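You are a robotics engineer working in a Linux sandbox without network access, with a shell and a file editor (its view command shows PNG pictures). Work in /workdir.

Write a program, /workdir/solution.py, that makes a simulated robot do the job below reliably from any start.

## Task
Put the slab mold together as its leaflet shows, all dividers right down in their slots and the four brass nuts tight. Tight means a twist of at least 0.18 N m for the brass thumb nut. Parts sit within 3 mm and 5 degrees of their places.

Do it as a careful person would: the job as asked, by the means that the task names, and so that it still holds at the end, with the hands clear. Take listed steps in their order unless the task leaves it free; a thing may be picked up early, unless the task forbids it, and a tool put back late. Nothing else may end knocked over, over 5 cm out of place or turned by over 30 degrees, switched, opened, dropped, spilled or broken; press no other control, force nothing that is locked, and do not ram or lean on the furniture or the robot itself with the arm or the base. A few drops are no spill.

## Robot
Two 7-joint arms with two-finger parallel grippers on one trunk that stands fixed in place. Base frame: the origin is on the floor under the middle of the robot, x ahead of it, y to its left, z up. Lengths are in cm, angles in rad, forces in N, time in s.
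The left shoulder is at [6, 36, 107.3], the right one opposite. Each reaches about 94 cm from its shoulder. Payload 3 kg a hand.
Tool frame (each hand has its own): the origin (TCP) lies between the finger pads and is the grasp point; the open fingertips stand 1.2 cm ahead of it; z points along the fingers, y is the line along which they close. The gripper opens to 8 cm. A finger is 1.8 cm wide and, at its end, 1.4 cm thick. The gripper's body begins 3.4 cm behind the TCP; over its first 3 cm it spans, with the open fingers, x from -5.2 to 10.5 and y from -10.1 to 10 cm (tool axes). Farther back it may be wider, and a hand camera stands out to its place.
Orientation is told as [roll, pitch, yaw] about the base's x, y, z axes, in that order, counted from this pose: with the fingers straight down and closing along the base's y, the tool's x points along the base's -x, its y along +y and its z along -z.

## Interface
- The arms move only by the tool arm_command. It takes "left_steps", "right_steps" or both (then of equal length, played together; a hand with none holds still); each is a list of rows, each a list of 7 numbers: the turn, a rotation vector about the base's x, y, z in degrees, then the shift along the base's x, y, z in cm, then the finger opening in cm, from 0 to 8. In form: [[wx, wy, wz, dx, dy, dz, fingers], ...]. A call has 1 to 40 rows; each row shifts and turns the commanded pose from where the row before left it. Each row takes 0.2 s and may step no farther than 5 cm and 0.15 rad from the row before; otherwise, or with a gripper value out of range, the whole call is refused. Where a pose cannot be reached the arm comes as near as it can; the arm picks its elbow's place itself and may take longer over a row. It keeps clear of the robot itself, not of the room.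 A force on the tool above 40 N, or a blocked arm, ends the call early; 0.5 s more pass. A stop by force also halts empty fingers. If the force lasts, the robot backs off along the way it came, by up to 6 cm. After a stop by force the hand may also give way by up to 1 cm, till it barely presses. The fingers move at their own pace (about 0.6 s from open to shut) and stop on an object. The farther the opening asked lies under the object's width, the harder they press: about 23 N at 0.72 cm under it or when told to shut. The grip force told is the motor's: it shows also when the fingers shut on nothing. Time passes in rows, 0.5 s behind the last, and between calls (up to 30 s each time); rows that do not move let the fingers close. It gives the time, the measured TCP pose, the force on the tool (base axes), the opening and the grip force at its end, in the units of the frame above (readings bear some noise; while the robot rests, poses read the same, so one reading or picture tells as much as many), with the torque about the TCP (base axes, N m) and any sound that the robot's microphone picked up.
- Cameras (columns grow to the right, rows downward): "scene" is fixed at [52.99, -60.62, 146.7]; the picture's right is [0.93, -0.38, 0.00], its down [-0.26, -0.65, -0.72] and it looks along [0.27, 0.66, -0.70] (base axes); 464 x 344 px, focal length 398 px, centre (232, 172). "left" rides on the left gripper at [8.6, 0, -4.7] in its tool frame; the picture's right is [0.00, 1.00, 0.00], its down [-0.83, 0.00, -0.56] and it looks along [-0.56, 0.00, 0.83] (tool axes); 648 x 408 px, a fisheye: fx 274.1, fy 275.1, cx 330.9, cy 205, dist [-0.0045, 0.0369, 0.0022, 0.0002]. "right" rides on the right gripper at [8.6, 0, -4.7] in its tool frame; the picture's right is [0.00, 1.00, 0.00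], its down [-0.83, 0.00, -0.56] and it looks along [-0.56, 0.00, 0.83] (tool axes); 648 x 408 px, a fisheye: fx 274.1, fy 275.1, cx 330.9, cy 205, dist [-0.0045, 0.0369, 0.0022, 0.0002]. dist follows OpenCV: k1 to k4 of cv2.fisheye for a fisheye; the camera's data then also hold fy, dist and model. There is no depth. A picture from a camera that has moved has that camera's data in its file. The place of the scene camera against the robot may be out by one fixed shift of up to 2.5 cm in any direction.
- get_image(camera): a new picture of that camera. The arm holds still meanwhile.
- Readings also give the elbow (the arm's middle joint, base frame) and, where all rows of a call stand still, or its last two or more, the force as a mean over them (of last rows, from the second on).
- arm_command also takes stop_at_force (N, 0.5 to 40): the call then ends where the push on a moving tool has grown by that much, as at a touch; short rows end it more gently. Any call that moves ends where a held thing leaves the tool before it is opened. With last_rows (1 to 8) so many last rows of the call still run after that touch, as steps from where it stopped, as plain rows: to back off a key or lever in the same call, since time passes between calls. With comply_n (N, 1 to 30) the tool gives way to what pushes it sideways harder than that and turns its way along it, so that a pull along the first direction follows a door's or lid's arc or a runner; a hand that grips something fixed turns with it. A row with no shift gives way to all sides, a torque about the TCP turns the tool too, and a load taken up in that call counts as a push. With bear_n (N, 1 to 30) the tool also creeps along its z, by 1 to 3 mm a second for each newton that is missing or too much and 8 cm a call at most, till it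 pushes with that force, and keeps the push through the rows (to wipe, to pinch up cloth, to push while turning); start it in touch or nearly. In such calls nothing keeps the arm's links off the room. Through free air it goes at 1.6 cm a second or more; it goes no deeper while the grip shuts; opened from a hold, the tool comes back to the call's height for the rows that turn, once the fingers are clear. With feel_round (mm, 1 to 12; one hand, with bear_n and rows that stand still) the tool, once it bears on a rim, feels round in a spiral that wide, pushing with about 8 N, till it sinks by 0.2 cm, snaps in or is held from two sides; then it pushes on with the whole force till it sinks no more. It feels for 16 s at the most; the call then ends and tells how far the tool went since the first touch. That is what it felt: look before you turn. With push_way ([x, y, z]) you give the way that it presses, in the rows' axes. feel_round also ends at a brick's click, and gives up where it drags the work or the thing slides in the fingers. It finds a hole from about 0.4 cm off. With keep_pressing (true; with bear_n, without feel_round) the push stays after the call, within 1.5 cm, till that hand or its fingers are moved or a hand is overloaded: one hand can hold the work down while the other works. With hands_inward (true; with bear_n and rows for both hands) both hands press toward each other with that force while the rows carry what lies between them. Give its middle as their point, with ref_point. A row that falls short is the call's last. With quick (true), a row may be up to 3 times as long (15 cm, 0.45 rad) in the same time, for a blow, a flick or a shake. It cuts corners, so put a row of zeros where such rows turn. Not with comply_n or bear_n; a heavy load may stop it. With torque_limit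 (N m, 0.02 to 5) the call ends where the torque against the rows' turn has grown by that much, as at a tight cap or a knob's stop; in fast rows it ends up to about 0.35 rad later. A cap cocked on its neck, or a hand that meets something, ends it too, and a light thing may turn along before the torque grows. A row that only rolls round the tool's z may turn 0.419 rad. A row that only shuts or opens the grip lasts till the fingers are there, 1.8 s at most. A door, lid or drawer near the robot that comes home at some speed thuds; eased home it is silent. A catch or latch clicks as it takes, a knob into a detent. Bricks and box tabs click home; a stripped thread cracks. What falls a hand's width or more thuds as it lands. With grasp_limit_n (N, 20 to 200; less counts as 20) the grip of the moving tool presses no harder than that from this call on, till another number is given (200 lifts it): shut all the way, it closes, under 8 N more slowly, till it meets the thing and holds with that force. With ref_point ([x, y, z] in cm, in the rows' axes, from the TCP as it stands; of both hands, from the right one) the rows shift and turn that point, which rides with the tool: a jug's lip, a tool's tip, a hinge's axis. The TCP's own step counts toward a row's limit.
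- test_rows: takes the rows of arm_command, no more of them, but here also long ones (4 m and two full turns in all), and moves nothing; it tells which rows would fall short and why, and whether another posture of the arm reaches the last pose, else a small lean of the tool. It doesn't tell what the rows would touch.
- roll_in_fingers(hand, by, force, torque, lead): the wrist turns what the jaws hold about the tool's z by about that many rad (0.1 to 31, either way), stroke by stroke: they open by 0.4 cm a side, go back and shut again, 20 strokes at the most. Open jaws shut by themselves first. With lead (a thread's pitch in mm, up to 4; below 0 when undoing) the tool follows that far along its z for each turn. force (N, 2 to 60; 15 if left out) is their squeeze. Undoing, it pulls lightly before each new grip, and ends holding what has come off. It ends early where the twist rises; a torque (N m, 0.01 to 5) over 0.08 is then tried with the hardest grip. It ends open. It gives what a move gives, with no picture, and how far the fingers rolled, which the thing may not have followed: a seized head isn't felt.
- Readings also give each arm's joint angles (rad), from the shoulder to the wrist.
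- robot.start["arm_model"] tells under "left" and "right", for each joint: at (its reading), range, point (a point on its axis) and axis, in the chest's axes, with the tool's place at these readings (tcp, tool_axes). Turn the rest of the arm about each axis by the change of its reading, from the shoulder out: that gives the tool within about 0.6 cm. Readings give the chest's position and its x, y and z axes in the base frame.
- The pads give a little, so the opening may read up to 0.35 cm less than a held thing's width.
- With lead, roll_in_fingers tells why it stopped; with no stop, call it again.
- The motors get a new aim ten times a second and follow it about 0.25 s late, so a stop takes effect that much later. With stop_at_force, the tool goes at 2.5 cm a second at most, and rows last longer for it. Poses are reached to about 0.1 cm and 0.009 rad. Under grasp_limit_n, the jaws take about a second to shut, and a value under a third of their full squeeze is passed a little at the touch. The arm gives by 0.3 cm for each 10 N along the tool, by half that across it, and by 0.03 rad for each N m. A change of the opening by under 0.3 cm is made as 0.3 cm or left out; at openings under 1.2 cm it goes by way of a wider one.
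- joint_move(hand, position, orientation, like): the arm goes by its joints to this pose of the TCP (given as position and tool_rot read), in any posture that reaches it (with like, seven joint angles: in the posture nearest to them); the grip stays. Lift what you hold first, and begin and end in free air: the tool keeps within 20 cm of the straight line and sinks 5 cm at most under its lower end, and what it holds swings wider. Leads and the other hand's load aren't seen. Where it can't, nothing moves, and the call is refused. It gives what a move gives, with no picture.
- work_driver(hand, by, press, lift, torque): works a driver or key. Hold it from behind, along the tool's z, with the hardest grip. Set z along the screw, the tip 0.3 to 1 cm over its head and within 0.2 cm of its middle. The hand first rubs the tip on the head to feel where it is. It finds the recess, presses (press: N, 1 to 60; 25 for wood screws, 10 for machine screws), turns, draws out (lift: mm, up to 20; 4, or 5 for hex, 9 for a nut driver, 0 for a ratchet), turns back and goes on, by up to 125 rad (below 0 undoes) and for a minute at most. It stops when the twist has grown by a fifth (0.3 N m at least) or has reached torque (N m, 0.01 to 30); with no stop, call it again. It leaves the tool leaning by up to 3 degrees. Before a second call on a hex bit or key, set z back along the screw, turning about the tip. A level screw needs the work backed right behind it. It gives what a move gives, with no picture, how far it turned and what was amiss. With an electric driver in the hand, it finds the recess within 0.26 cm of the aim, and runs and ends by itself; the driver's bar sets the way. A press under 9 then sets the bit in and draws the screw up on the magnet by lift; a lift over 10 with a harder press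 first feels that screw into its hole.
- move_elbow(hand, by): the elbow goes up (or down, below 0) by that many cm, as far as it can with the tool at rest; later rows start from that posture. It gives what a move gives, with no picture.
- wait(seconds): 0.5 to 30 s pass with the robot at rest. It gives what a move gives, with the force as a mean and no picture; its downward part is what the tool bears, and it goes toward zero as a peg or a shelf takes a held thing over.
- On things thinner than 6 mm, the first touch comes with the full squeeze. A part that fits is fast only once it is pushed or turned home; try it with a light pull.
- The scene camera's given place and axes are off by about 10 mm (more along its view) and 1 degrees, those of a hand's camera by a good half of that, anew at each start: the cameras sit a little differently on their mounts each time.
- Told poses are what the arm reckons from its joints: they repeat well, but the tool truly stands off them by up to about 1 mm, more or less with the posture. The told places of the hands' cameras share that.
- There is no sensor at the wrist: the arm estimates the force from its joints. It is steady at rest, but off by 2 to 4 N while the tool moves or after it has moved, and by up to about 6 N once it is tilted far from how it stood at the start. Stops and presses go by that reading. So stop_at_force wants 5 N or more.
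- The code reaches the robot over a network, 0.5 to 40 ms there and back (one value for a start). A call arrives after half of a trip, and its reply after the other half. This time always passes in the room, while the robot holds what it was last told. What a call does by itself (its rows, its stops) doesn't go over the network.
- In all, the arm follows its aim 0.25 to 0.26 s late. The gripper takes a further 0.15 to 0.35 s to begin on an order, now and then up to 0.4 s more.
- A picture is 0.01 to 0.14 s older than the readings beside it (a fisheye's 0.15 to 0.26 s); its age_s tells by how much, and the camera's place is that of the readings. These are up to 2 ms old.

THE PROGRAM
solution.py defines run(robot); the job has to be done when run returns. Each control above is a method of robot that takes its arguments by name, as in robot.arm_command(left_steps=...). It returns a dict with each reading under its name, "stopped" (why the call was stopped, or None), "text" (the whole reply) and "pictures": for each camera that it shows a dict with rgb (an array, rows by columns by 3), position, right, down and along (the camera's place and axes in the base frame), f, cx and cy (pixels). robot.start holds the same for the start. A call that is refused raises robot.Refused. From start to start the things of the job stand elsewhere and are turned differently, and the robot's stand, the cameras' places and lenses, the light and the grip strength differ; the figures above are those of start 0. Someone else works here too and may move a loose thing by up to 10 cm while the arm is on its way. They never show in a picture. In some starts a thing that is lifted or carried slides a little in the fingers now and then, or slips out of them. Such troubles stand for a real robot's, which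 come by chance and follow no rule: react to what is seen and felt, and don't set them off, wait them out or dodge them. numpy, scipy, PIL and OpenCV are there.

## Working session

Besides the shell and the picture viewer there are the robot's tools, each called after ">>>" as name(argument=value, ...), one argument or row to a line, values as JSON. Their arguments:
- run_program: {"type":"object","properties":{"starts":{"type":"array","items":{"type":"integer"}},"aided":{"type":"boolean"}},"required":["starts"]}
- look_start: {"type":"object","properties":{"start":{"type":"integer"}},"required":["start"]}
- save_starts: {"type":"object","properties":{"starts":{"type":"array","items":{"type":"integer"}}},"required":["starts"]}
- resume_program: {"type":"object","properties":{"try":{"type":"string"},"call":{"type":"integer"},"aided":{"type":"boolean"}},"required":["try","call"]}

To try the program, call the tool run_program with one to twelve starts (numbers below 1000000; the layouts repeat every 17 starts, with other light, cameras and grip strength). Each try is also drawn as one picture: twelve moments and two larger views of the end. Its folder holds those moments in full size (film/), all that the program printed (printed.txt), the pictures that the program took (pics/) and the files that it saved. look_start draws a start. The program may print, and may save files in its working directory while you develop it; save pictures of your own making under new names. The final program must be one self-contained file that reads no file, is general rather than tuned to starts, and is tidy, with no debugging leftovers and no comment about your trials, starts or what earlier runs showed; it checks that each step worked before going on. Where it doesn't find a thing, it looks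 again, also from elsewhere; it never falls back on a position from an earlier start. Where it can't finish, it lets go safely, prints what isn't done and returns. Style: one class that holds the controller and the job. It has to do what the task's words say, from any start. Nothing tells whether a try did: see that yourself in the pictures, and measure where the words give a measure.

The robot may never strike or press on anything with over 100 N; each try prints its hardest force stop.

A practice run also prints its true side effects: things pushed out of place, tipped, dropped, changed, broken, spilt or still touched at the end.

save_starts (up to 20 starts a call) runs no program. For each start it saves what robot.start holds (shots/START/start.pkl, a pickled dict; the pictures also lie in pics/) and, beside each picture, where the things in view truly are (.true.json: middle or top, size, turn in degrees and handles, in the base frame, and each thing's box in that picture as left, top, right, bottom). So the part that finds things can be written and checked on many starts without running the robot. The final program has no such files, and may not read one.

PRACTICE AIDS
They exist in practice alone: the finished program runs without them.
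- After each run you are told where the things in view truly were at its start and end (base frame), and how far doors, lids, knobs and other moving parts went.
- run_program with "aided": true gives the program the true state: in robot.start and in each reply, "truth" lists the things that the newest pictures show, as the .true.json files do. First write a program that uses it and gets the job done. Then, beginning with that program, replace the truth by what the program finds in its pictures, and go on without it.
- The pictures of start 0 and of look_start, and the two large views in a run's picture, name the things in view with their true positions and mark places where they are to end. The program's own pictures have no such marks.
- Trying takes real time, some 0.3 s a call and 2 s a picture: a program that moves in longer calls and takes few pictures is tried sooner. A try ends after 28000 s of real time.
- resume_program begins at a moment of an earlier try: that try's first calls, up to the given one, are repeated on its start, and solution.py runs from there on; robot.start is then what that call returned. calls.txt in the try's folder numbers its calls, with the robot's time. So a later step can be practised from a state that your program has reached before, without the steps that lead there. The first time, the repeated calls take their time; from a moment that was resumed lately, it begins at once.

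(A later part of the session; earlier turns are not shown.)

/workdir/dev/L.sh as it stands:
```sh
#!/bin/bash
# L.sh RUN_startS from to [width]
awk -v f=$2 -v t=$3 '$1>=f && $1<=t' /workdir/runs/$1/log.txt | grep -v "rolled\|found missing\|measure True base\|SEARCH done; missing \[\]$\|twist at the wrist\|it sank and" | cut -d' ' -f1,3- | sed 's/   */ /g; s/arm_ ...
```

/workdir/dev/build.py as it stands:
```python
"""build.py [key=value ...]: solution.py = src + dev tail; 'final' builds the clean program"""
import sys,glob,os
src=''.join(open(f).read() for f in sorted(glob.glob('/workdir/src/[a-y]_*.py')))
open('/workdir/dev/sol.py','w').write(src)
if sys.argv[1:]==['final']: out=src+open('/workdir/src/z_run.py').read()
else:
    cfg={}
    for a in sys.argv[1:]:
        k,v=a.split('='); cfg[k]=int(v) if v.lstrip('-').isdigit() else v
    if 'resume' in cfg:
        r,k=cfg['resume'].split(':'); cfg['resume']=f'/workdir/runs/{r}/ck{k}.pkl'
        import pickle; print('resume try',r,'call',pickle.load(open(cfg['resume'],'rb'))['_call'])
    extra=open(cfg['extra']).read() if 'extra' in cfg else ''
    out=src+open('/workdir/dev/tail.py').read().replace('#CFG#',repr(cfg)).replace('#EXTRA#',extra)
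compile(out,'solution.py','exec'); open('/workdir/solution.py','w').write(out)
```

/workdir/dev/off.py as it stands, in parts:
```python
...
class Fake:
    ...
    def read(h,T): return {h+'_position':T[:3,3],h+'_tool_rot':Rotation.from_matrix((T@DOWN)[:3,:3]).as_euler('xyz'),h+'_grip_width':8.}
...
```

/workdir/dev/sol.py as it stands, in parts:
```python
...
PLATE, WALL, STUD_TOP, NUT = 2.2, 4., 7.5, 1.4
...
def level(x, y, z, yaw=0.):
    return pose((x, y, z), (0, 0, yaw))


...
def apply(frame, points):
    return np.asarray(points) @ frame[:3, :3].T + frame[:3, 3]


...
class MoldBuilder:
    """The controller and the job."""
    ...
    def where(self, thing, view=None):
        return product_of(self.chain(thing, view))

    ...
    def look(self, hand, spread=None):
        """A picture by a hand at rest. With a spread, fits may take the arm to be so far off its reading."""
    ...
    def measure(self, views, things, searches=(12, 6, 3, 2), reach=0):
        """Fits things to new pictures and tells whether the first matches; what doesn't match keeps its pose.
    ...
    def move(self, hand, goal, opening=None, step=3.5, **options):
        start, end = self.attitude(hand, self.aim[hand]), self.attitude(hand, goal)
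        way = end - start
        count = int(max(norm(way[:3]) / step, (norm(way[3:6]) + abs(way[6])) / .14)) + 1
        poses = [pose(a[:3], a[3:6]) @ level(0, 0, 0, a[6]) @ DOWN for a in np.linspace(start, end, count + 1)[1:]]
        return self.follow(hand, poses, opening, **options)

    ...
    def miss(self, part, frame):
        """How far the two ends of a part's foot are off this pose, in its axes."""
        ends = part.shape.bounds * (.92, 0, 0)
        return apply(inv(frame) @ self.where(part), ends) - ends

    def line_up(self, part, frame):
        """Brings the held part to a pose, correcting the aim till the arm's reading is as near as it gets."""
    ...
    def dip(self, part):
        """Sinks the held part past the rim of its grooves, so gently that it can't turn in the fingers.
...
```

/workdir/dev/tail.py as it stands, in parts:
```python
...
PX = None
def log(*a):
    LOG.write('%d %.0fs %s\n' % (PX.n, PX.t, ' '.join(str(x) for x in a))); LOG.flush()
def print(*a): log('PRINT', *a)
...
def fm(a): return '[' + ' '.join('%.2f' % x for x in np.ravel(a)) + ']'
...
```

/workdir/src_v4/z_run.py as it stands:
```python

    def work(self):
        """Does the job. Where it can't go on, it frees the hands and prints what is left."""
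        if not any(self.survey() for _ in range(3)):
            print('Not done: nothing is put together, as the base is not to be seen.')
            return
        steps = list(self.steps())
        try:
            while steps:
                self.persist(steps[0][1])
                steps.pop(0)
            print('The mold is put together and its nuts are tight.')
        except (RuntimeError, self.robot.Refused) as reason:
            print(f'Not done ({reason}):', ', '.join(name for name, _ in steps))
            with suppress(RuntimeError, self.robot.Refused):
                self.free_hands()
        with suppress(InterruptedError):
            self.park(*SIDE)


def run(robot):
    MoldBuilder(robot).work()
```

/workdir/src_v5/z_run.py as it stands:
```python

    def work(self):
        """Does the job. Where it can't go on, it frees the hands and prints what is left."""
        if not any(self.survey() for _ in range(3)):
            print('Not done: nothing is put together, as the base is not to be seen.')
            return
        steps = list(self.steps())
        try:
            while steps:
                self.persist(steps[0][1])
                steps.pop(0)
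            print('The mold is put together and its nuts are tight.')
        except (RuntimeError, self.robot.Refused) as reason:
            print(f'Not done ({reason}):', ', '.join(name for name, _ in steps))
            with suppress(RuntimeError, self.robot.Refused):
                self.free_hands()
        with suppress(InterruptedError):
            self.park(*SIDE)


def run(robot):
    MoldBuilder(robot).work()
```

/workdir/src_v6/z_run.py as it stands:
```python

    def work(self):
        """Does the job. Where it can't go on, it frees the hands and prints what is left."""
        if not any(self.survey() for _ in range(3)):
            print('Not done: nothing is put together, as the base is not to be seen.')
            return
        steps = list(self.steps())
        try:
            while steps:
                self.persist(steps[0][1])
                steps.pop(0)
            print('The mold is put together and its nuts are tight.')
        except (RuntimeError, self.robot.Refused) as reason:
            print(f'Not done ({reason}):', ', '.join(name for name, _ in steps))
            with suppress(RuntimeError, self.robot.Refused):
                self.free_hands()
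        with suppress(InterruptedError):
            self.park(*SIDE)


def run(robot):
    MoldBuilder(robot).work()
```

```bash
cd /workdir && dev/L.sh 025_start84 0 9999 190 | head -70; cat runs/025_start84/printed.txt | tail -5; ls runs/025_start84/pics | tail -30 | tr '\n' ' '
```

```text
384 === STEP 2 long wall 2
395 approach long left cost 18.7 open 4.9 off-6 lean-10 q3 HANDOVER at [79.18 23.86 75.43]
402 measure True long[T] m0.94 n686 [74.87 27.95 74.96 -22.93 -114.88 114.70]
407 measure True long[T] m0.79 n301 [74.86 27.93 75.05 -22.79 -115.05 114.49]
409 grip left 0.0 3.98 30.0 z 1.63
413 measure True long[left] m0.78 n285 [-0.01 0.01 0.01 -0.27 0.05 0.17]
413 HANDOVER
418 measure True long[left] m0.79 n286 [-0.00 0.01 0.00 -0.30 0.02 0.26]
422 measure True long[left] m0.56 n341 [0.07 -0.04 -0.06 -0.17 0.31 0.07]
424 grip right 0.0 1.77 30.3 z 23.08
425 grip left 5.5 5.47 0.1 z 22.03
430 measure True long[right] m0.74 n220 [0.08 0.12 -0.03 0.04 0.11 0.49]
430 HANDED OVER
435 measure False long[right] m0.23 n232 [0.08 0.12 -0.03 0.04 0.11 0.49]
435 UNSTEADY long 1.77
435 REGRIP
435 set down long [73.36 7.00 76.16]
439 grip right 3.0 2.99 0.1 z 5.94
442 measure True long[B] m0.75 n299 [0.18 -7.03 2.35 0.60 0.26 -179.74]
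444 grip right 0.0 1.77 30.3 z 5.66
448 measure True long[right] m0.64 n241 [0.15 0.11 -0.05 -0.16 -0.44 -0.03]
457 measure True long[right] m0.66 n238 [0.15 0.11 -0.06 -0.17 -0.41 -0.03]
477 lined up True [-0.01 0.01 0.02 -0.01 0.02 0.02]
478 lowered False [-0.04 0.07 5.68 -0.04 0.12 5.59] h -0.27 F [-1.2, -1.2, 0.4]
482 wiggled 0.18 [-0.02 0.01 5.43 -0.02 0.01 5.41] F [0.3, -0.5, -0.9]
483 lowered False [-0.05 0.03 5.63 -0.05 0.03 5.61] h -0.27 F [0.1, -0.1, -0.9]
487 wiggled 0.27 [-0.12 -0.05 5.42 -0.12 -0.05 5.38] F [0.4, -1.3, -0.9]
488 lowered False [-0.14 -0.05 5.62 -0.14 0.00 5.58] h -0.27 F [0.4, -1.3, -0.5]
492 wiggled 0.36 [-0.16 -0.07 5.42 -0.16 -0.07 5.38] F [0.4, 0.3, -1.0]
493 lowered False [-0.16 -0.00 5.63 -0.16 0.00 5.59] h -0.27 F [0.2, -0.3, -0.7]
493 INSERT long False 0 [-0.16 -0.00 5.43 -0.16 0.00 5.39]
493 REGRIP
493 set down long [73.45 7.12 76.25]
499 grip right 2.9 2.89 0.0 z 10.95
502 measure True long[B] m0.86 n383 [-0.08 -6.91 2.37 -0.63 0.02 179.91]
504 grip right 0.0 1.77 30.7 z 5.81
508 measure True long[right] m0.77 n229 [0.08 0.12 0.10 -0.16 0.15 0.15]
517 measure True long[right] m0.77 n229 [0.08 0.12 0.10 -0.16 0.19 0.15]
533 lined up True [0.01 0.02 -0.03 0.01 0.04 0.01]
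534 lowered False [0.11 0.04 5.59 0.11 0.10 5.58] h -0.28 F [-0.4, -1.7, -1.0]
538 wiggled 0.18 [0.01 0.04 5.43 0.01 -0.05 5.37] F [-0.3, -0.4, -1.2]
539 lowered False [-0.01 0.10 5.62 -0.01 0.01 5.56] h -0.28 F [-0.5, -0.4, -1.0]
543 wiggled 0.27 [-0.04 0.06 5.41 -0.04 -0.03 5.35] F [-0.6, 0.4, -1.6]
544 lowered False [-0.05 0.10 5.63 -0.05 0.01 5.57] h -0.28 F [0.0, 0.2, -1.4]
548 wiggled 0.36 [-0.02 0.07 5.41 -0.02 -0.02 5.35] F [0.2, 0.3, -1.0]
549 lowered False [-0.07 0.15 5.63 -0.07 0.06 5.54] h -0.28 F [-0.1, 0.0, 0.1]
549 INSERT long False 0 [-0.07 0.15 5.43 -0.07 0.06 5.34]
549 REGRIP
549 set down long [73.38 6.93 76.27]
555 grip right 3.0 2.99 0.0 z 5.69
558 measure True long[B] m0.59 n274 [-0.08 -6.88 2.39 -0.61 0.11 179.86]
560 grip right 0.0 1.77 30.1 z 5.89
564 measure True long[right] m0.73 n233 [0.05 0.12 0.15 -0.12 -0.11 0.25]
476_right.json 476_right.png 481_right.json 481_right.png 489_right.json 489_right.png 495_right.json 495_right.png 498_right.json 498_right.png 501_right.json 501_right.png 504_right.json 504_right.png 552_right.json 552_right.png 558_right.json 558_right.png 561_right.json 561_right.png 564_right.json 564_right.png 567_right.json 567_right.png 611_right.json 611_right.png 617_right.json 617_right.png 620_right.json 620_right.png 
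```

```bash
cd /workdir && cat dev/mont.py | head -30; ls runs/025_start84/fit | sort -n | tr '\n' ' '; python - <<'E'
import cv2,numpy as np,glob
ims=[]
for n in (422,430,435,442,457,502):
    f=glob.glob('/workdir/runs/025_start84/fit/%d_*.jpg'%n)
    im=cv2.resize(cv2.imread(f[0]),None,fx=.6,fy=.6,interpolation=cv2.INTER_AREA); cv2.putText(im,str(n),(10,30),0,1,(0,255,255),2); ims.append(im)
cv2.imwrite('/tmp/m.png',np.vstack([np.hstack(ims[i:i+2]) for i in (0,2,4)]))
E
```

```text
"""mont.py RUN_startS:call ... -> /tmp/m.jpg montage of fit pictures (nearest at or before call); crop=x0,y0,x1,y1 in 2x px"""
import sys,glob,cv2,numpy as np
ims=[];crop=None;cols=2;W=760
for a in sys.argv[1:]:
    if a.startswith('crop='): crop=[int(v) for v in a[5:].split(',')]; continue
    if a.startswith('cols='): cols=int(a[5:]); W=1520//cols; continue
    r,n=a.split(':'); fs=[(int(f.split('/')[-1].split('_')[0]),f) for f in glob.glob(f'/workdir/runs/{r}/fit/*.jpg')]
    k,f=max(x for x in fs if x[0]<=int(n)); im=cv2.imread(f)
    if crop: im=im[crop[1]:crop[3],crop[0]:crop[2]]
    im=cv2.resize(im,(W,int(im.shape[0]*W/im.shape[1])),interpolation=cv2.INTER_AREA); cv2.putText(im,f'{r[4:]} {k}',(5,18),0,.6,(255,255,255),2); ims.append(im)
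while len(ims)%cols: ims.append(0*ims[0])
cv2.imwrite('/tmp/m.png',np.vstack([np.hstack(ims[i:i+cols]) for i in range(0,len(ims),cols)]))
392_right.jpg 395_right.jpg 402_left.jpg 407_left.jpg 413_left.jpg 418_left.jpg 422_right.jpg 430_right.jpg 435_right.jpg 442_right.jpg 448_right.jpg 451_right.jpg 454_right.jpg 457_right.jpg 502_right.jpg 508_right.jpg 511_right.jpg 514_right.jpg 517_right.jpg 558_right.jpg 564_right.jpg 
```

View /tmp/m.png

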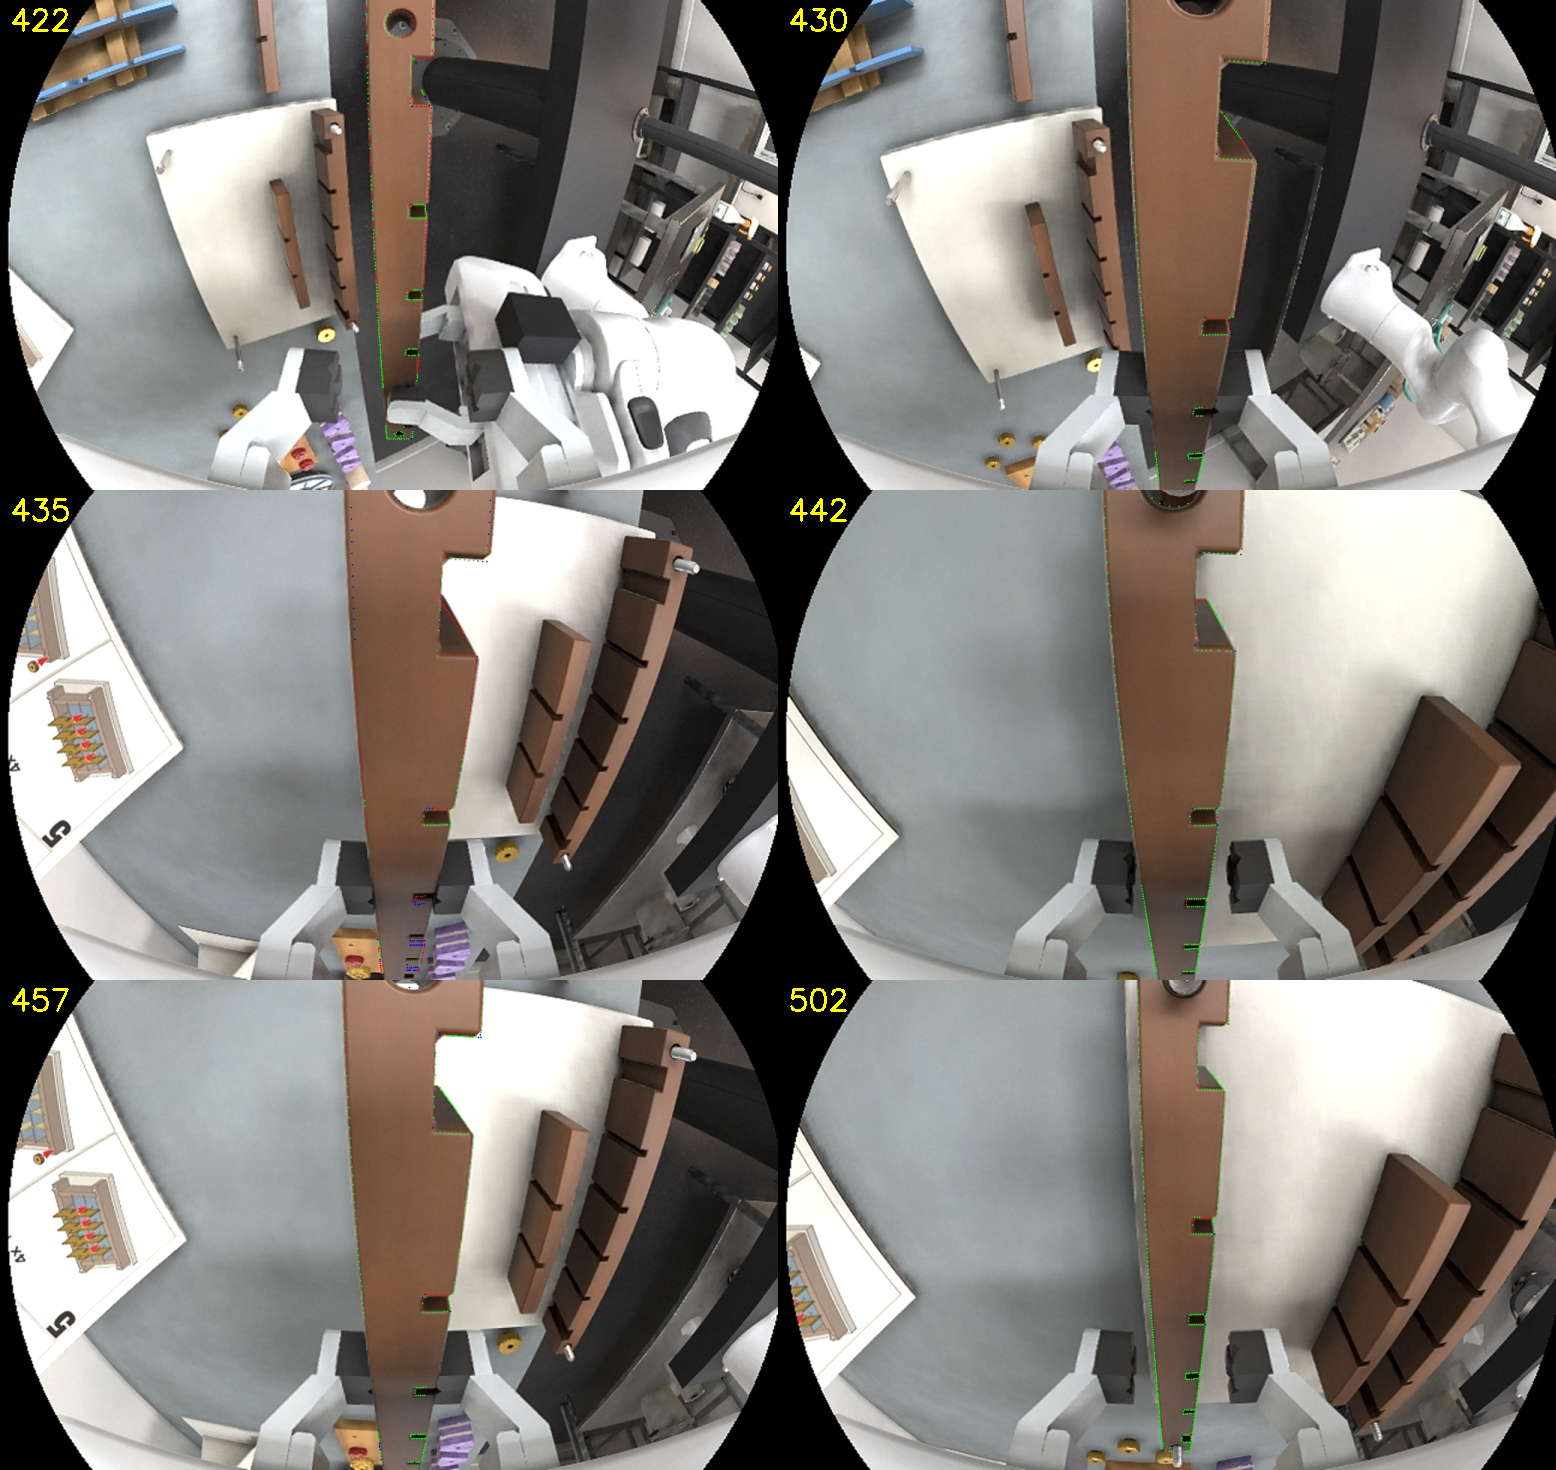

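```bash
cd /workdir && grep "measure\|set down\|lined" runs/025_start84/log.txt | cut -c1-130; grep "measure True base" runs/024_start84/log.txt | cut -c1-130 | head -12; python dev/mont.py cols=2 025_start84:{451,454,511,514} 
```

```text
395 629s   measure True base[T] m0.86 n1877 [66.41 6.98 73.91 0.00 0.06 89.63]
402 643s   measure True long[T] m0.94 n686 [74.87 27.95 74.96 -22.93 -114.88 114.70]
407 650s   measure True long[T] m0.79 n301 [74.86 27.93 75.05 -22.79 -115.05 114.49]
413 658s   measure True long[left] m0.78 n285 [-0.01 0.01 0.01 -0.27 0.05 0.17]
418 668s   measure True long[left] m0.79 n286 [-0.00 0.01 0.00 -0.30 0.02 0.26]
422 676s   measure True long[left] m0.56 n341 [0.07 -0.04 -0.06 -0.17 0.31 0.07]
430 693s   measure True long[right] m0.74 n220 [0.08 0.12 -0.03 0.04 0.11 0.49]
435 698s   measure True base[T] m0.92 n996 [66.46 7.01 74.01 0.02 -0.01 89.72]
435 698s   measure True base[T] m0.86 n1488 [66.42 6.98 73.90 0.01 0.04 89.64]
435 698s   measure False long[right] m0.23 n232 [0.08 0.12 -0.03 0.04 0.11 0.49]
435 698s set down long [73.36 7.00 76.16]
442 712s   measure True long[B] m0.75 n299 [0.18 -7.03 2.35 0.60 0.26 -179.74]
448 719s   measure True long[right] m0.64 n241 [0.15 0.11 -0.05 -0.16 -0.44 -0.03]
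457 727s   measure True base[T] m0.92 n1000 [66.53 7.04 74.02 0.04 -0.02 90.05]
457 727s   measure True base[T] m0.89 n1286 [66.47 7.02 73.90 -0.05 0.10 89.92]
457 727s   measure True long[right] m0.66 n238 [0.15 0.11 -0.06 -0.17 -0.41 -0.03]
477 747s   lined up True [-0.01 0.01 0.02 -0.01 0.02 0.02]
493 832s set down long [73.45 7.12 76.25]
502 847s   measure True long[B] m0.86 n383 [-0.08 -6.91 2.37 -0.63 0.02 179.91]
508 856s   measure True long[right] m0.77 n229 [0.08 0.12 0.10 -0.16 0.15 0.15]
517 864s   measure True base[T] m0.93 n987 [66.52 7.03 74.02 0.04 -0.02 90.13]
517 864s   measure True base[T] m0.88 n1308 [66.47 7.01 73.89 -0.03 0.12 89.98]
517 864s   measure True long[right] m0.77 n229 [0.08 0.12 0.10 -0.16 0.19 0.15]
533 880s   lined up True [0.01 0.02 -0.03 0.01 0.04 0.01]
549 965s set down long [73.38 6.93 76.27]
558 981s   measure True long[B] m0.59 n274 [-0.08 -6.88 2.39 -0.61 0.11 179.86]
564 990s   measure True long[right] m0.73 n233 [0.05 0.12 0.15 -0.12 -0.11 0.25]
110 167s   measure True base[T] m0.74 n1161 [80.13 7.05 74.01 -0.12 -0.24 90.25]
132 195s   measure True base[T] m0.80 n320 [80.17 7.02 74.00 -0.00 0.01 89.81]
132 195s   measure True base[T] m0.80 n853 [80.09 7.05 74.01 -0.08 -0.06 90.05]
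226 344s   measure True base[T] m0.89 n811 [80.10 7.07 74.05 0.01 -0.08 89.88]
240 366s   measure True base[T] m0.74 n892 [66.53 7.10 74.06 0.02 -0.00 89.50]
246 372s   measure True base[T] m0.81 n1485 [66.57 7.06 73.98 -0.00 -0.15 90.01]
336 488s   measure True base[T] m0.92 n5523 [66.46 7.05 73.97 0.12 0.03 89.61]
558 883s   measure True base[T] m0.93 n5686 [66.46 7.06 73.97 0.08 -0.04 89.58]
805 1306s   measure True base[T] m0.91 n5334 [66.46 7.03 73.98 0.11 -0.05 89.61]
944 1544s   measure True base[T] m0.91 n5527 [66.46 7.06 73.97 0.11 0.02 89.61]
1029 1683s   measure True base[T] m0.92 n5775 [66.47 7.06 73.98 0.08 -0.05 89.59]
1089 1767s   measure True base[T] m0.91 n5290 [66.46 7.04 73.97 0.10 -0.03 89.60]
```

View /tmp/m.png

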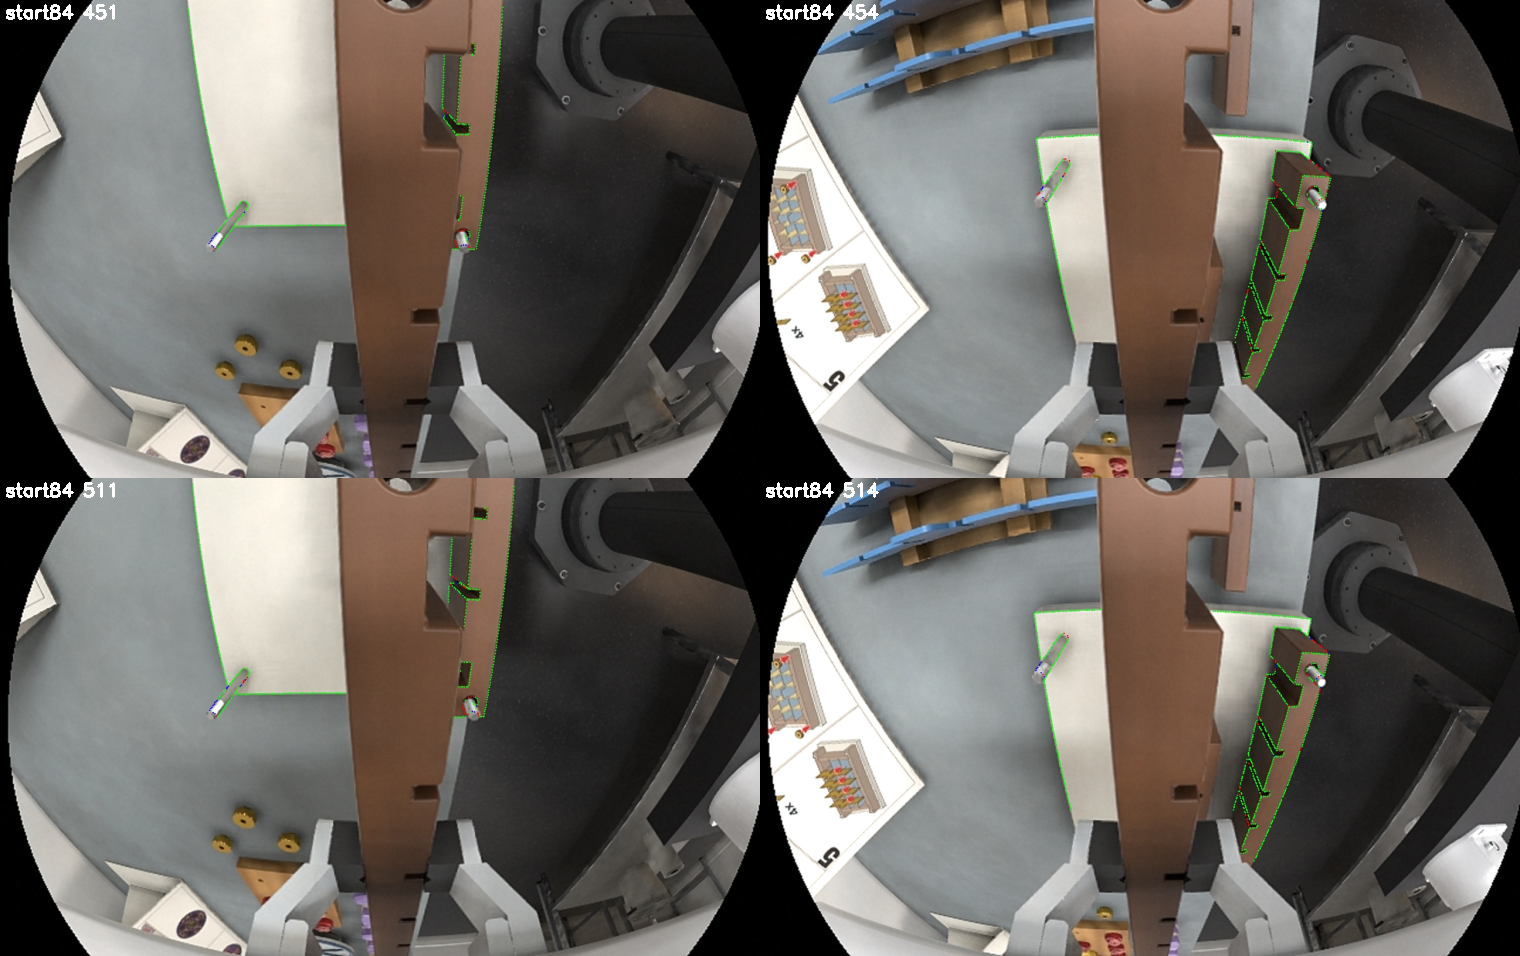

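```bash
cd /workdir && python - <<'E'
import glob,re
for f in sorted(glob.glob('runs/02[0-5]_start*/log.txt')):
    L=open(f).read().split('\n'); out=[]
    for i,l in enumerate(L):
        if 'INSERT long' in l:
            j=max(k for k in range(i) if 'lined up' in L[k])
            w=sum('wiggled' in x for x in L[j:i]); m=[x for x in L[:j] if 'measure True long[' in x][-1]
            v=re.findall(r'\[([^\]]*)\]',m); a=[float(x) for x in v[1].split()]
            fin=[float(x) for x in re.findall(r'\[([^\]]*)\]',l)[0].split()]
            out.append('%s w%d%s ih(%.2f %.2f) fin(%.2f %.2f %.2f)'%(v[0][0],w,'' if 'True' in l else '!',a[0],a[1],fin[0],fin[1],fin[4]))
    print(f[5:16],*out,sep=' | ')
E
```

```text
020_start12 | l w0 ih(0.06 -0.02) fin(0.03 -0.02 -0.00) | l w1 ih(0.07 -0.03) fin(0.03 0.08 -0.01)
020_start13 | l w0 ih(0.09 0.08) fin(-0.00 -0.06 -0.09) | l w0 ih(0.19 0.08) fin(0.03 0.06 0.04)
020_start16 | l w2 ih(0.07 -0.08) fin(-0.04 -0.01 -0.00) | l w0 ih(-0.01 -0.08) fin(0.01 0.03 -0.03)
020_start19 | l w0 ih(-0.04 0.08) fin(-0.03 -0.09 -0.00) | l w0 ih(0.10 0.08) fin(0.00 0.01 0.07)
020_start22 | l w0 ih(-0.03 0.00) fin(-0.04 0.06 0.04) | l w0 ih(0.04 0.01) fin(0.05 -0.00 -0.01)
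020_start24 | l w0 ih(0.09 0.07) fin(-0.06 -0.10 -0.03) | l w0 ih(-0.11 0.07) fin(0.00 0.10 0.06)
020_start28 | l w2 ih(-0.05 -0.04) fin(-0.00 0.00 0.06) | l w0 ih(-0.01 -0.04) fin(0.04 0.00 0.02)
020_start35 | l w0 ih(-0.09 -0.03) fin(-0.03 0.03 0.00)
020_start43 | l w0 ih(-0.04 0.02) fin(-0.05 -0.03 -0.00) | l w0 ih(-0.03 0.01) fin(0.06 -0.00 0.06)
020_start44 | l w0 ih(0.14 0.02) fin(0.01 -0.04 -0.03) | l w1 ih(0.17 0.03) fin(0.03 0.09 0.16)
020_start48 | l w0 ih(-0.00 -0.01) fin(-0.07 -0.02 -0.06) | l w0 ih(0.13 -0.01) fin(-0.03 0.04 0.01)
020_start6/ | l w0 ih(0.05 0.03) fin(-0.01 -0.03 -0.11) | l w0 ih(-0.04 0.02) fin(0.04 0.07 0.02)
021_start51 | l w0 ih(0.16 0.03) fin(0.05 -0.01 -0.05) | l w1 ih(0.02 0.02) fin(-0.03 0.03 0.05)
021_start52 | l w0 ih(0.08 0.05) fin(-0.05 -0.03 -0.09) | l w0 ih(0.13 0.05) fin(-0.02 0.10 -0.00)
021_start53 | l w0 ih(0.11 -0.06) fin(-0.01 -0.02 -0.02) | l w0 ih(0.01 -0.06) fin(-0.02 0.01 0.00)
021_start54 | l w2 ih(0.27 0.01) fin(-0.02 -0.03 -0.10) | l w0 ih(0.27 0.01) fin(-0.05 -0.03 -0.02)
021_start55 | l w0 ih(-0.09 -0.01) fin(-0.01 -0.05 0.01) | l w0 ih(-0.09 -0.03) fin(0.02 -0.01 -0.01)
021_start56 | l w0 ih(-0.02 0.00) fin(-0.05 -0.03 -0.09) | l w0 ih(0.02 -0.00) fin(0.01 0.09 0.03)
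021_start57 | l w0 ih(-0.01 -0.02) fin(-0.04 -0.02 0.05) | l w0 ih(-0.04 -0.02) fin(0.02 0.05 0.03)
021_start58 | l w1 ih(0.18 0.02) fin(-0.06 -0.01 -0.03) | l w0 ih(0.02 0.01) fin(-0.02 0.12 0.04)
021_start59 | l w0 ih(0.02 -0.06) fin(-0.06 -0.01 -0.00) | l w0 ih(0.03 -0.05) fin(0.00 -0.02 0.04)
021_start60 | l w0 ih(0.09 0.07) fin(-0.07 0.01 -0.05) | l w0 ih(-0.01 0.07) fin(0.01 0.07 0.03)
021_start61 | l w0 ih(0.06 -0.02) fin(0.01 -0.07 -0.04) | l w0 ih(0.13 -0.03) fin(0.01 0.10 0.08)
021_start62 | l w1 ih(0.08 -0.07) fin(-0.03 -0.03 -0.03) | l w0 ih(0.08 -0.06) fin(0.02 0.06 0.04)
022_start63 | l w0 ih(-0.08 -0.01) fin(-0.01 -0.06 0.01) | l w1 ih(-0.00 -0.01) fin(-0.02 0.06 -0.00)
022_start64 | l w0 ih(0.13 0.03) fin(0.00 0.01 -0.01) | l w0 ih(0.22 0.02) fin(0.01 -0.02 0.01)
022_start65 | l w1 ih(0.06 -0.04) fin(0.04 0.04 0.06) | l w0 ih(0.02 -0.04) fin(-0.03 0.02 0.03)
022_start66 | l w2 ih(-0.09 -0.04) fin(0.01 -0.10 -0.06) | l w0 ih(0.13 -0.04) fin(0.01 0.09 0.03)
022_start67 | l w0 ih(0.10 0.04) fin(0.05 -0.05 -0.00) | l w0 ih(0.14 0.04) fin(0.05 0.09 0.07)
022_start68 | l w0 ih(-0.14 -0.04) fin(-0.09 0.02 -0.01) | l w0 ih(-0.05 -0.04) fin(-0.05 -0.02 0.05)
022_start69 | l w0 ih(0.10 0.03) fin(-0.01 -0.04 -0.00) | l w0 ih(0.01 0.04) fin(0.00 0.10 0.00)
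022_start70 | l w0 ih(0.10 0.05) fin(-0.02 -0.09 -0.05) | l w0 ih(-0.06 0.04) fin(-0.05 0.08 0.07)
022_start71 | l w0 ih(0.21 0.03) fin(-0.04 0.03 -0.06) | l w0 ih(0.25 0.02) fin(-0.02 0.09 0.10)
022_start72 | l w0 ih(-0.07 -0.00) fin(-0.06 -0.03 -0.03) | l w0 ih(-0.05 -0.01) fin(0.01 0.05 0.09)
022_start73 | l w0 ih(0.07 -0.02) fin(-0.02 -0.02 -0.08) | l w0 ih(0.10 -0.03) fin(0.04 0.02 -0.02)
022_start74 | l w0 ih(-0.02 0.14) fin(0.01 -0.09 -0.08) | l w0 ih(-0.04 0.13) fin(0.03 0.07 0.08)
023_start74
024_start75 | l w0 ih(0.10 0.06) fin(-0.03 -0.08 -0.03) | l w0 ih(-0.16 0.06) fin(-0.03 0.03 -0.00)
024_start76 | l w0 ih(0.10 -0.05) fin(0.02 -0.01 -0.05) | l w0 ih(-0.12 -0.04) fin(0.05 0.05 0.02)
024_start77 | l w0 ih(-0.00 0.06) fin(-0.05 -0.05 0.02) | l w0 ih(0.06 0.06) fin(0.06 0.00 0.04)
024_start78 | l w0 ih(-0.06 0.06) fin(-0.05 -0.03 -0.05) | l w0 ih(-0.08 0.06) fin(0.04 0.06 0.08)
024_start79 | l w0 ih(0.00 -0.02) fin(-0.03 0.01 -0.05) | l w0 ih(0.16 -0.02) fin(-0.02 0.01 0.02)
024_start80 | l w0 ih(0.22 -0.03) fin(-0.03 -0.07 -0.02) | l w0 ih(-0.04 -0.03) fin(0.08 0.05 -0.01)
024_start81 | l w0 ih(0.12 0.05) fin(-0.02 -0.10 0.03) | l w0 ih(0.31 0.04) fin(-0.01 0.05 0.05)
024_start82 | l w0 ih(0.14 0.02) fin(0.05 -0.01 -0.05) | l w0 ih(-0.04 0.02) fin(-0.00 0.06 0.04)
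024_start83 | l w0 ih(-0.02 -0.03) fin(-0.05 -0.04 -0.05) | l w0 ih(0.08 -0.04) fin(0.05 0.01 0.07)
024_start84 | l w0 ih(-0.10 0.08) fin(-0.08 0.01 -0.06)
024_start85 | l w0 ih(0.08 0.04) fin(-0.00 -0.02 -0.13) | l w0 ih(-0.20 0.03) fin(0.00 0.08 0.04)
024_start86 | l w0 ih(0.09 0.08) fin(0.02 -0.05 -0.04) | l w0 ih(-0.06 0.07) fin(0.06 0.06 0.02)
025_start84 | r w3! ih(0.15 0.11) fin(-0.16 -0.00 0.00) | r w3! ih(0.08 0.12) fin(-0.07 0.15 0.06)
```

```bash
cd /workdir && cat > /tmp/x2.py <<'E'
_ins = MoldBuilder.insert
def scan(m, part, seat):
    if part.kind == 'long' and not getattr(m, '_scanned', 0):
        m._scanned = 1
        for y in (0, -.17, .17, -.34, .34):
            for x in (0, -.17, .17, -.34, .34):
                m.line_up(part, seat @ level(x, y, STUD_TOP - PLATE + .55)); top = m.aim[part.carrier]
                log('SCAN', fm(m.miss(part, seat)[:, :2])); m.dip(part); m.move(part.carrier, top)
        m.measure([m.look(part.carrier)], [part], (8, 4, 2)); log('TRUTH', [(t['name'], t['centre'], t['yaw'], t['tilt']) for t in PX.truth if 'long mold' in t['name'] or 'base' in t['name']], fm(apply(m.where(part), (0, 0, 2))))
    return _ins(m, part, seat)
MoldBuilder.insert = scan
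E
python dev/build.py resume=024_start84:s384 stop=3 extra=/tmp/x2.py real=2400
```

```text
resume try 024_start84 call 384
```

>>> resume_program(
  try="024_start84",
  call=384,
  aided=true,
)

```text
start 84: the program ran to its end; ended at 1410 s after 692 calls; force stops 0; side effects: none; picture: runs/026_start84/film.png
truly, at the start (base frame, cm): long mold wall middle [80.8, 24.6, 76.0], turned 10.0 degrees; short mold wall middle [65.4, -12.4, 76.0], turned 102.0 degrees; long divider middle [79.7, -11.8, 77.5], turned 4.0 degrees; long mold wall middle [81.0, 30.3, 76.0], turned 0.0 degrees; short mold wall middle [62.6, 4.6, 76.0], turned 97.0 degrees; long divider middle [79.9, -15.1, 77.5], turned 4.0 degrees; cross divider middle [80.2, -18.4, 77.5], turned 4.0 degrees; cross divider middle [80.4, -21.7, 77.5], turned 4.0 degrees; cross divider middle [80.7, -25.0, 77.5], turned 4.0 degrees; cross divider middle [80.9, -28.3, 77.5], turned 4.0 degrees; brass thumb nut middle [62.1, 24.0, 74.7], turned -145.0 degrees; brass thumb nut middle [73.8, 38.2, 74.7], turned -82.0 degrees; brass thumb nut middle [83.8, 41.1, 74.7], turned 67.0 degrees; brass thumb nut middle [78.8, 35.2, 74.7], turned -12.0 degrees; purple soap wedge middle [65.1, 45.8, 76.2], turned -179.0 degrees; divider holder middle [80.3, -20.1, 74.9], turned -86.0 degrees
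truly, at the end (base frame, cm): long mold wall middle [59.5, 6.8, 78.2], turned 90.0 degrees; short mold wall middle [64.5, 6.9, 78.2], turned 90.0 degrees; long divider middle [79.7, -11.8, 77.5], turned 4.0 degrees; long mold wall middle [73.4, 6.9, 78.2], turned -90.0 degrees; short mold wall middle [63.8, -14.2, 76.0], turned 90.0 degrees; long divider middle [79.9, -15.1, 77.5], turned 4.0 degrees; cross divider middle [80.2, -18.4, 77.5], turned 4.0 degrees; cross divider middle [80.4, -21.7, 77.5], turned 4.0 degrees; cross divider middle [80.7, -25.0, 77.5], turned 4.0 degrees; cross divider middle [80.9, -28.3, 77.5], turned 4.0 degrees; brass thumb nut middle [62.1, 24.0, 74.7], turned -145.0 degrees; brass thumb nut middle [83.8, 41.1, 74.7], turned 67.0 degrees; brass thumb nut middle [78.8, 35.2, 74.7], turned -12.0 degrees; slab mold base middle [66.5, 6.8, 77.7], turned -90.0 degrees; divider holder middle [80.3, -20.1, 74.9], turned -86.0 degrees; slab mold leaflet middle [106.8, -6.6, 87.3], turned -75.0 degrees
short wall 1 real 838
```

```bash
cd /workdir; grep -v "lined up" runs/026_start84/log.txt | cut -d' ' -f1,3- | cut -c1-200 | head -100
```

```text
384 === STEP 2 long wall 2
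395   measure True base[T] m0.85 n1873 [66.42 7.00 73.90 -0.01 0.09 89.58] E[-0.08 0.20 -0.05] y-0.4 t0/0
395 approach long left cost 18.7 open 4.9 off-6 lean-10 q3 HANDOVER at [79.18 23.86 75.43]
402   measure True long[T] m0.91 n685 [74.85 27.96 74.95 -22.84 -114.76 114.75] E[0.08 0.21 0.05] y-0.7 t90/90
407   measure True long[T] m0.83 n306 [74.86 27.93 75.05 -22.77 -115.09 114.54] E[0.09 0.19 0.15] y-0.6 t90/90
409 grip left 0.0 3.98 29.8 z 1.63
413   measure True long[left] m0.72 n286 [0.03 -0.01 0.05 -0.10 -0.02 -0.04] E[-0.03 0.16 0.15] y-0.4 t90/90
413 HANDOVER
418   measure True long[left] m0.75 n287 [0.03 -0.00 0.04 -0.10 0.00 0.07] E[-0.02 0.06 0.09] y-0.1 t29/29
422   measure True long[left] m0.58 n342 [0.13 -0.12 -0.06 -0.05 0.29 -0.01] E[-0.11 0.18 -0.01] y0.1 t29/29
424 grip right 0.0 1.8 30.1 z 22.93
425 grip left 5.5 5.47 0.1 z 22.07
430   measure True long[right] m0.53 n226 [0.14 0.12 -0.15 -0.12 -0.32 0.17] E[-0.13 0.02 0.12] y-0.9 t29/29
430 HANDED OVER
435   measure True base[T] m0.93 n1002 [66.48 7.00 74.00 0.04 -0.03 89.65] E[-0.02 0.19 0.05] y-0.4 t0/0
435   measure True base[T] m0.86 n1467 [66.42 7.00 73.89 -0.00 0.07 89.59] E[-0.08 0.20 -0.06] y-0.4 t0/0
435   measure True long[right] m0.66 n207 [0.14 0.12 -0.15 -0.12 -0.28 0.27] E[-0.09 -0.06 0.04] y-0.4 t1/0
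441 SCAN [-0.00 0.01 -0.01 0.03]
445   DIP -1.0 -2/0 11/3 16/9 0/-2
452 SCAN [-0.14 -0.01 -0.14 0.01]
456   DIP -1.0 1/0 8/2 9/7 -2/0
469 SCAN [0.16 -0.02 0.16 -0.00]
478   DIP None 3/0 2/0 -2/0 5/0 -5/0 5/0 -2/0 7/0 -4/0
487 SCAN [-0.37 -0.02 -0.37 0.00]
492   DIP -1.0 -2/0 3/0 8/2 19/4 -1/1
501 SCAN [0.32 0.01 0.32 0.03]
510   DIP None 4/0 6/0 6/3 -3/2 2/2 1/-1 7/-1 -1/-1 -6/-1
515 SCAN [-0.02 -0.17 -0.02 -0.15]
521   DIP -0.0 2/0 4/0 10/4 19/2 29/2 -5/-5
528 SCAN [-0.18 -0.20 -0.18 -0.18]
532   DIP -1.0 -3/0 3/2 9/5 -10/-2
551 SCAN [0.12 -0.19 0.12 -0.17]
560   DIP None 3/0 5/0 3/-1 1/-1 6/-1 1/-1 8/-1 0/-1 8/-1
583 SCAN [-0.36 -0.20 -0.36 -0.18]
588   DIP -1.0 1/0 1/2 8/4 17/5 -4/0
595 SCAN [0.34 -0.17 0.34 -0.15]
600   DIP -1.0 -1/0 1/0 7/1 8/5 1/0
611 SCAN [0.02 0.18 0.02 0.20]
615   DIP -1.0 -1/0 5/2 11/5 -4/0
624 SCAN [-0.18 0.14 -0.18 0.16]
628   DIP -1.0 6/0 6/2 13/5 -2/0
639 SCAN [0.17 0.14 0.17 0.16]
644   DIP -1.0 1/0 -2/2 8/2 15/5 0/0
661 SCAN [-0.38 0.14 -0.38 0.21]
667   DIP -0.0 -3/0 -1/0 6/3 15/1 25/1 -22/-1
690 SCAN [0.31 0.13 0.31 0.19]
696   DIP -0.0 1/0 0/0 8/4 16/2 26/2 -2/0
705 SCAN [0.01 -0.37 0.01 -0.31]
709   DIP -1.0 -1/0 4/0 7/5 -4/0
734 SCAN [-0.22 -0.38 -0.22 -0.36]
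739   DIP -0.0 2/-2 5/0 14/0 24/0 -5/-2
750 SCAN [0.14 -0.36 0.14 -0.34]
756   DIP -0.0 6/0 6/0 6/2 16/2 26/2 -5/-3
779 SCAN [-0.34 -0.36 -0.34 -0.29]
783   DIP -1.0 1/0 5/2 12/6 7/0
800 SCAN [0.33 -0.37 0.33 -0.35]
806   DIP -0.0 3/0 0/0 5/1 15/1 25/1 -8/0
823 SCAN [-0.04 0.34 -0.04 0.36]
829   DIP -1.0 1/0 4/0 7/4 17/4 27/4 -3/-1
858 SCAN [-0.19 0.28 -0.19 0.30]
863   DIP -0.0 -2/0 2/0 8/2 18/2 -7/-1
868 SCAN [0.18 0.36 0.18 0.34]
873   DIP -1.0 -1/0 2/0 9/2 20/4 -8/0
878 SCAN [-0.34 0.36 -0.34 0.34]
883   DIP -1.0 0/0 7/2 13/4 23/4 8/0
892 SCAN [0.34 0.34 0.34 0.31]
896   DIP -1.0 -1/0 7/4 6/9 -3/0
899   measure True long[right] m0.77 n200 [0.17 0.12 -0.19 -0.14 -0.52 0.24] E[-0.10 -0.10 0.04] y-0.5 t0/0
899 TRUTH [('long mold wall', [59.5, 6.8, 78.2], 90.0, 0), ('long mold wall', [73.8, 6.7, 83.9], -90.0, 0), ('slab mold base', [66.5, 6.8, 77.7], -90.0, 0)] [73.70 6.60 83.94]
912   lowered False [0.04 0.09 5.70 0.04 0.08 5.59] h -0.29 F [-0.7, 0.0, 0.1]
916   wiggled 0.18 [0.01 0.03 5.51 0.01 0.02 5.40] F [-1.4, -0.6, -0.3]
917   lowered False [-0.02 0.11 5.71 -0.02 0.10 5.60] h -0.29 F [-0.9, -0.5, -0.6]
921   wiggled 0.27 [-0.02 -0.03 5.52 -0.02 -0.04 5.41] F [-0.6, -0.9, -1.2]
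922   lowered False [-0.05 0.00 5.73 -0.05 -0.01 5.60] h -0.29 F [-0.4, -0.7, -1.2]
926   wiggled 0.36 [0.02 0.02 5.51 0.02 0.01 5.40] F [-0.3, 0.2, -0.6]
927   lowered False [-0.01 0.08 5.72 -0.01 0.07 5.59] h -0.29 F [0.0, 0.2, -1.2]
927 INSERT long False 0 [-0.01 0.08 5.52 -0.01 0.07 5.39]
927 REGRIP
927 set down long [73.36 7.00 76.16]
933 grip right 3.0 2.99 0.1 z 10.78
936   measure False long[B] m0.10 n259 [0.05 -6.94 2.28 0.17 0.08 -179.98] E[-0.03 0.00 -5.34] y-0.4 t0/0
936 PRINT Trying again: a long wall is not where it was put
997   measure True base[T] m0.88 n4709 [66.43 7.05 73.98 0.04 -0.05 89.64]
1022 STRAY True long [73.60 7.50] m0.86 c0.99 B [73.45 7.25 83.59]  E[0.05 0.25 0.09] y-0.3 t0/0
1022 found missing [] table 73.97 b(66,7)88 s(65,7)89 s(64,-14)91 b(80,-12)83 b(80,-15)86 y(80,-18)82 y(81,-25)92 y(80,-22)92 y(81,-28)91 n(62,24)90 n(79,35)87 n(84,41)88 h(80,-20)60 n(75,40)86 l(73,7
1022 SEARCH done; missing []
1030   measure True base[T] m0.82 n1552 [66.54 7.06 74.01 0.13 -0.23 89.73] E[0.04 0.24 0.06] y-0.3 t0/0
1030 approach long left cost 1.4 open 2.7 at [73.45 7.25 85.09]
1034   measure True long[B] m0.60 n361 [0.24 -6.90 7.51 0.44 -0.60 179.95] E[0.04 0.23 0.03] y-0.3 t0/0
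1039   measure True long[B] m0.78 n173 [0.20 -7.11 7.57 -0.71 -4.53 -179.91] E[0.14 0.20 0.09] y-0.2 t0/3
1041 grip left 0.0 1.77 30.2 z 11.18
1045   measure True long[left] m0.76 n139 [-0.07 0.06 0.05 -0.00 0.15 0.02] E[0.15 0.07 0.04] y-0.5 t0/0
1048   measure True base[T] m0.90 n849 [66.50 7.09 73.98 0.02 -0.01 89.57] E[0.00 0.29 0.03] y-0.4 t0/0
1048   measure True base[T] m0.70 n1521 [66.55 7.06 74.00 -0.02 -0.11 89.83] E[0.04 0.25 0.05] y-0.2 t0/0
1048   measure True long[left] m0.72 n140 [-0.07 0.06 0.05 -0.01 0.13 0.02] E[0.10 0.15 0.11] y-0.5 t0/0
1067   lowered True [0.04 0.04 0.28 0.04 0.10 0.30] h -0.16 F [1.5, 1.2, 4.1]
1067 INSERT long True 0 [0.04 0.04 0.08 0.04 0.10 0.10]
1068 grip left 2.8 2.86 0.0 z 5.88
1072 PRESS long True 0.09 F [0.2, 1.4, 1.9]
1076   measure True long[B] m0.95 n244 [0.07 -6.88 2.31 0.43 0.07 -179.87] E[0.09 0.23 0.11] y-0.3 t0/0
```

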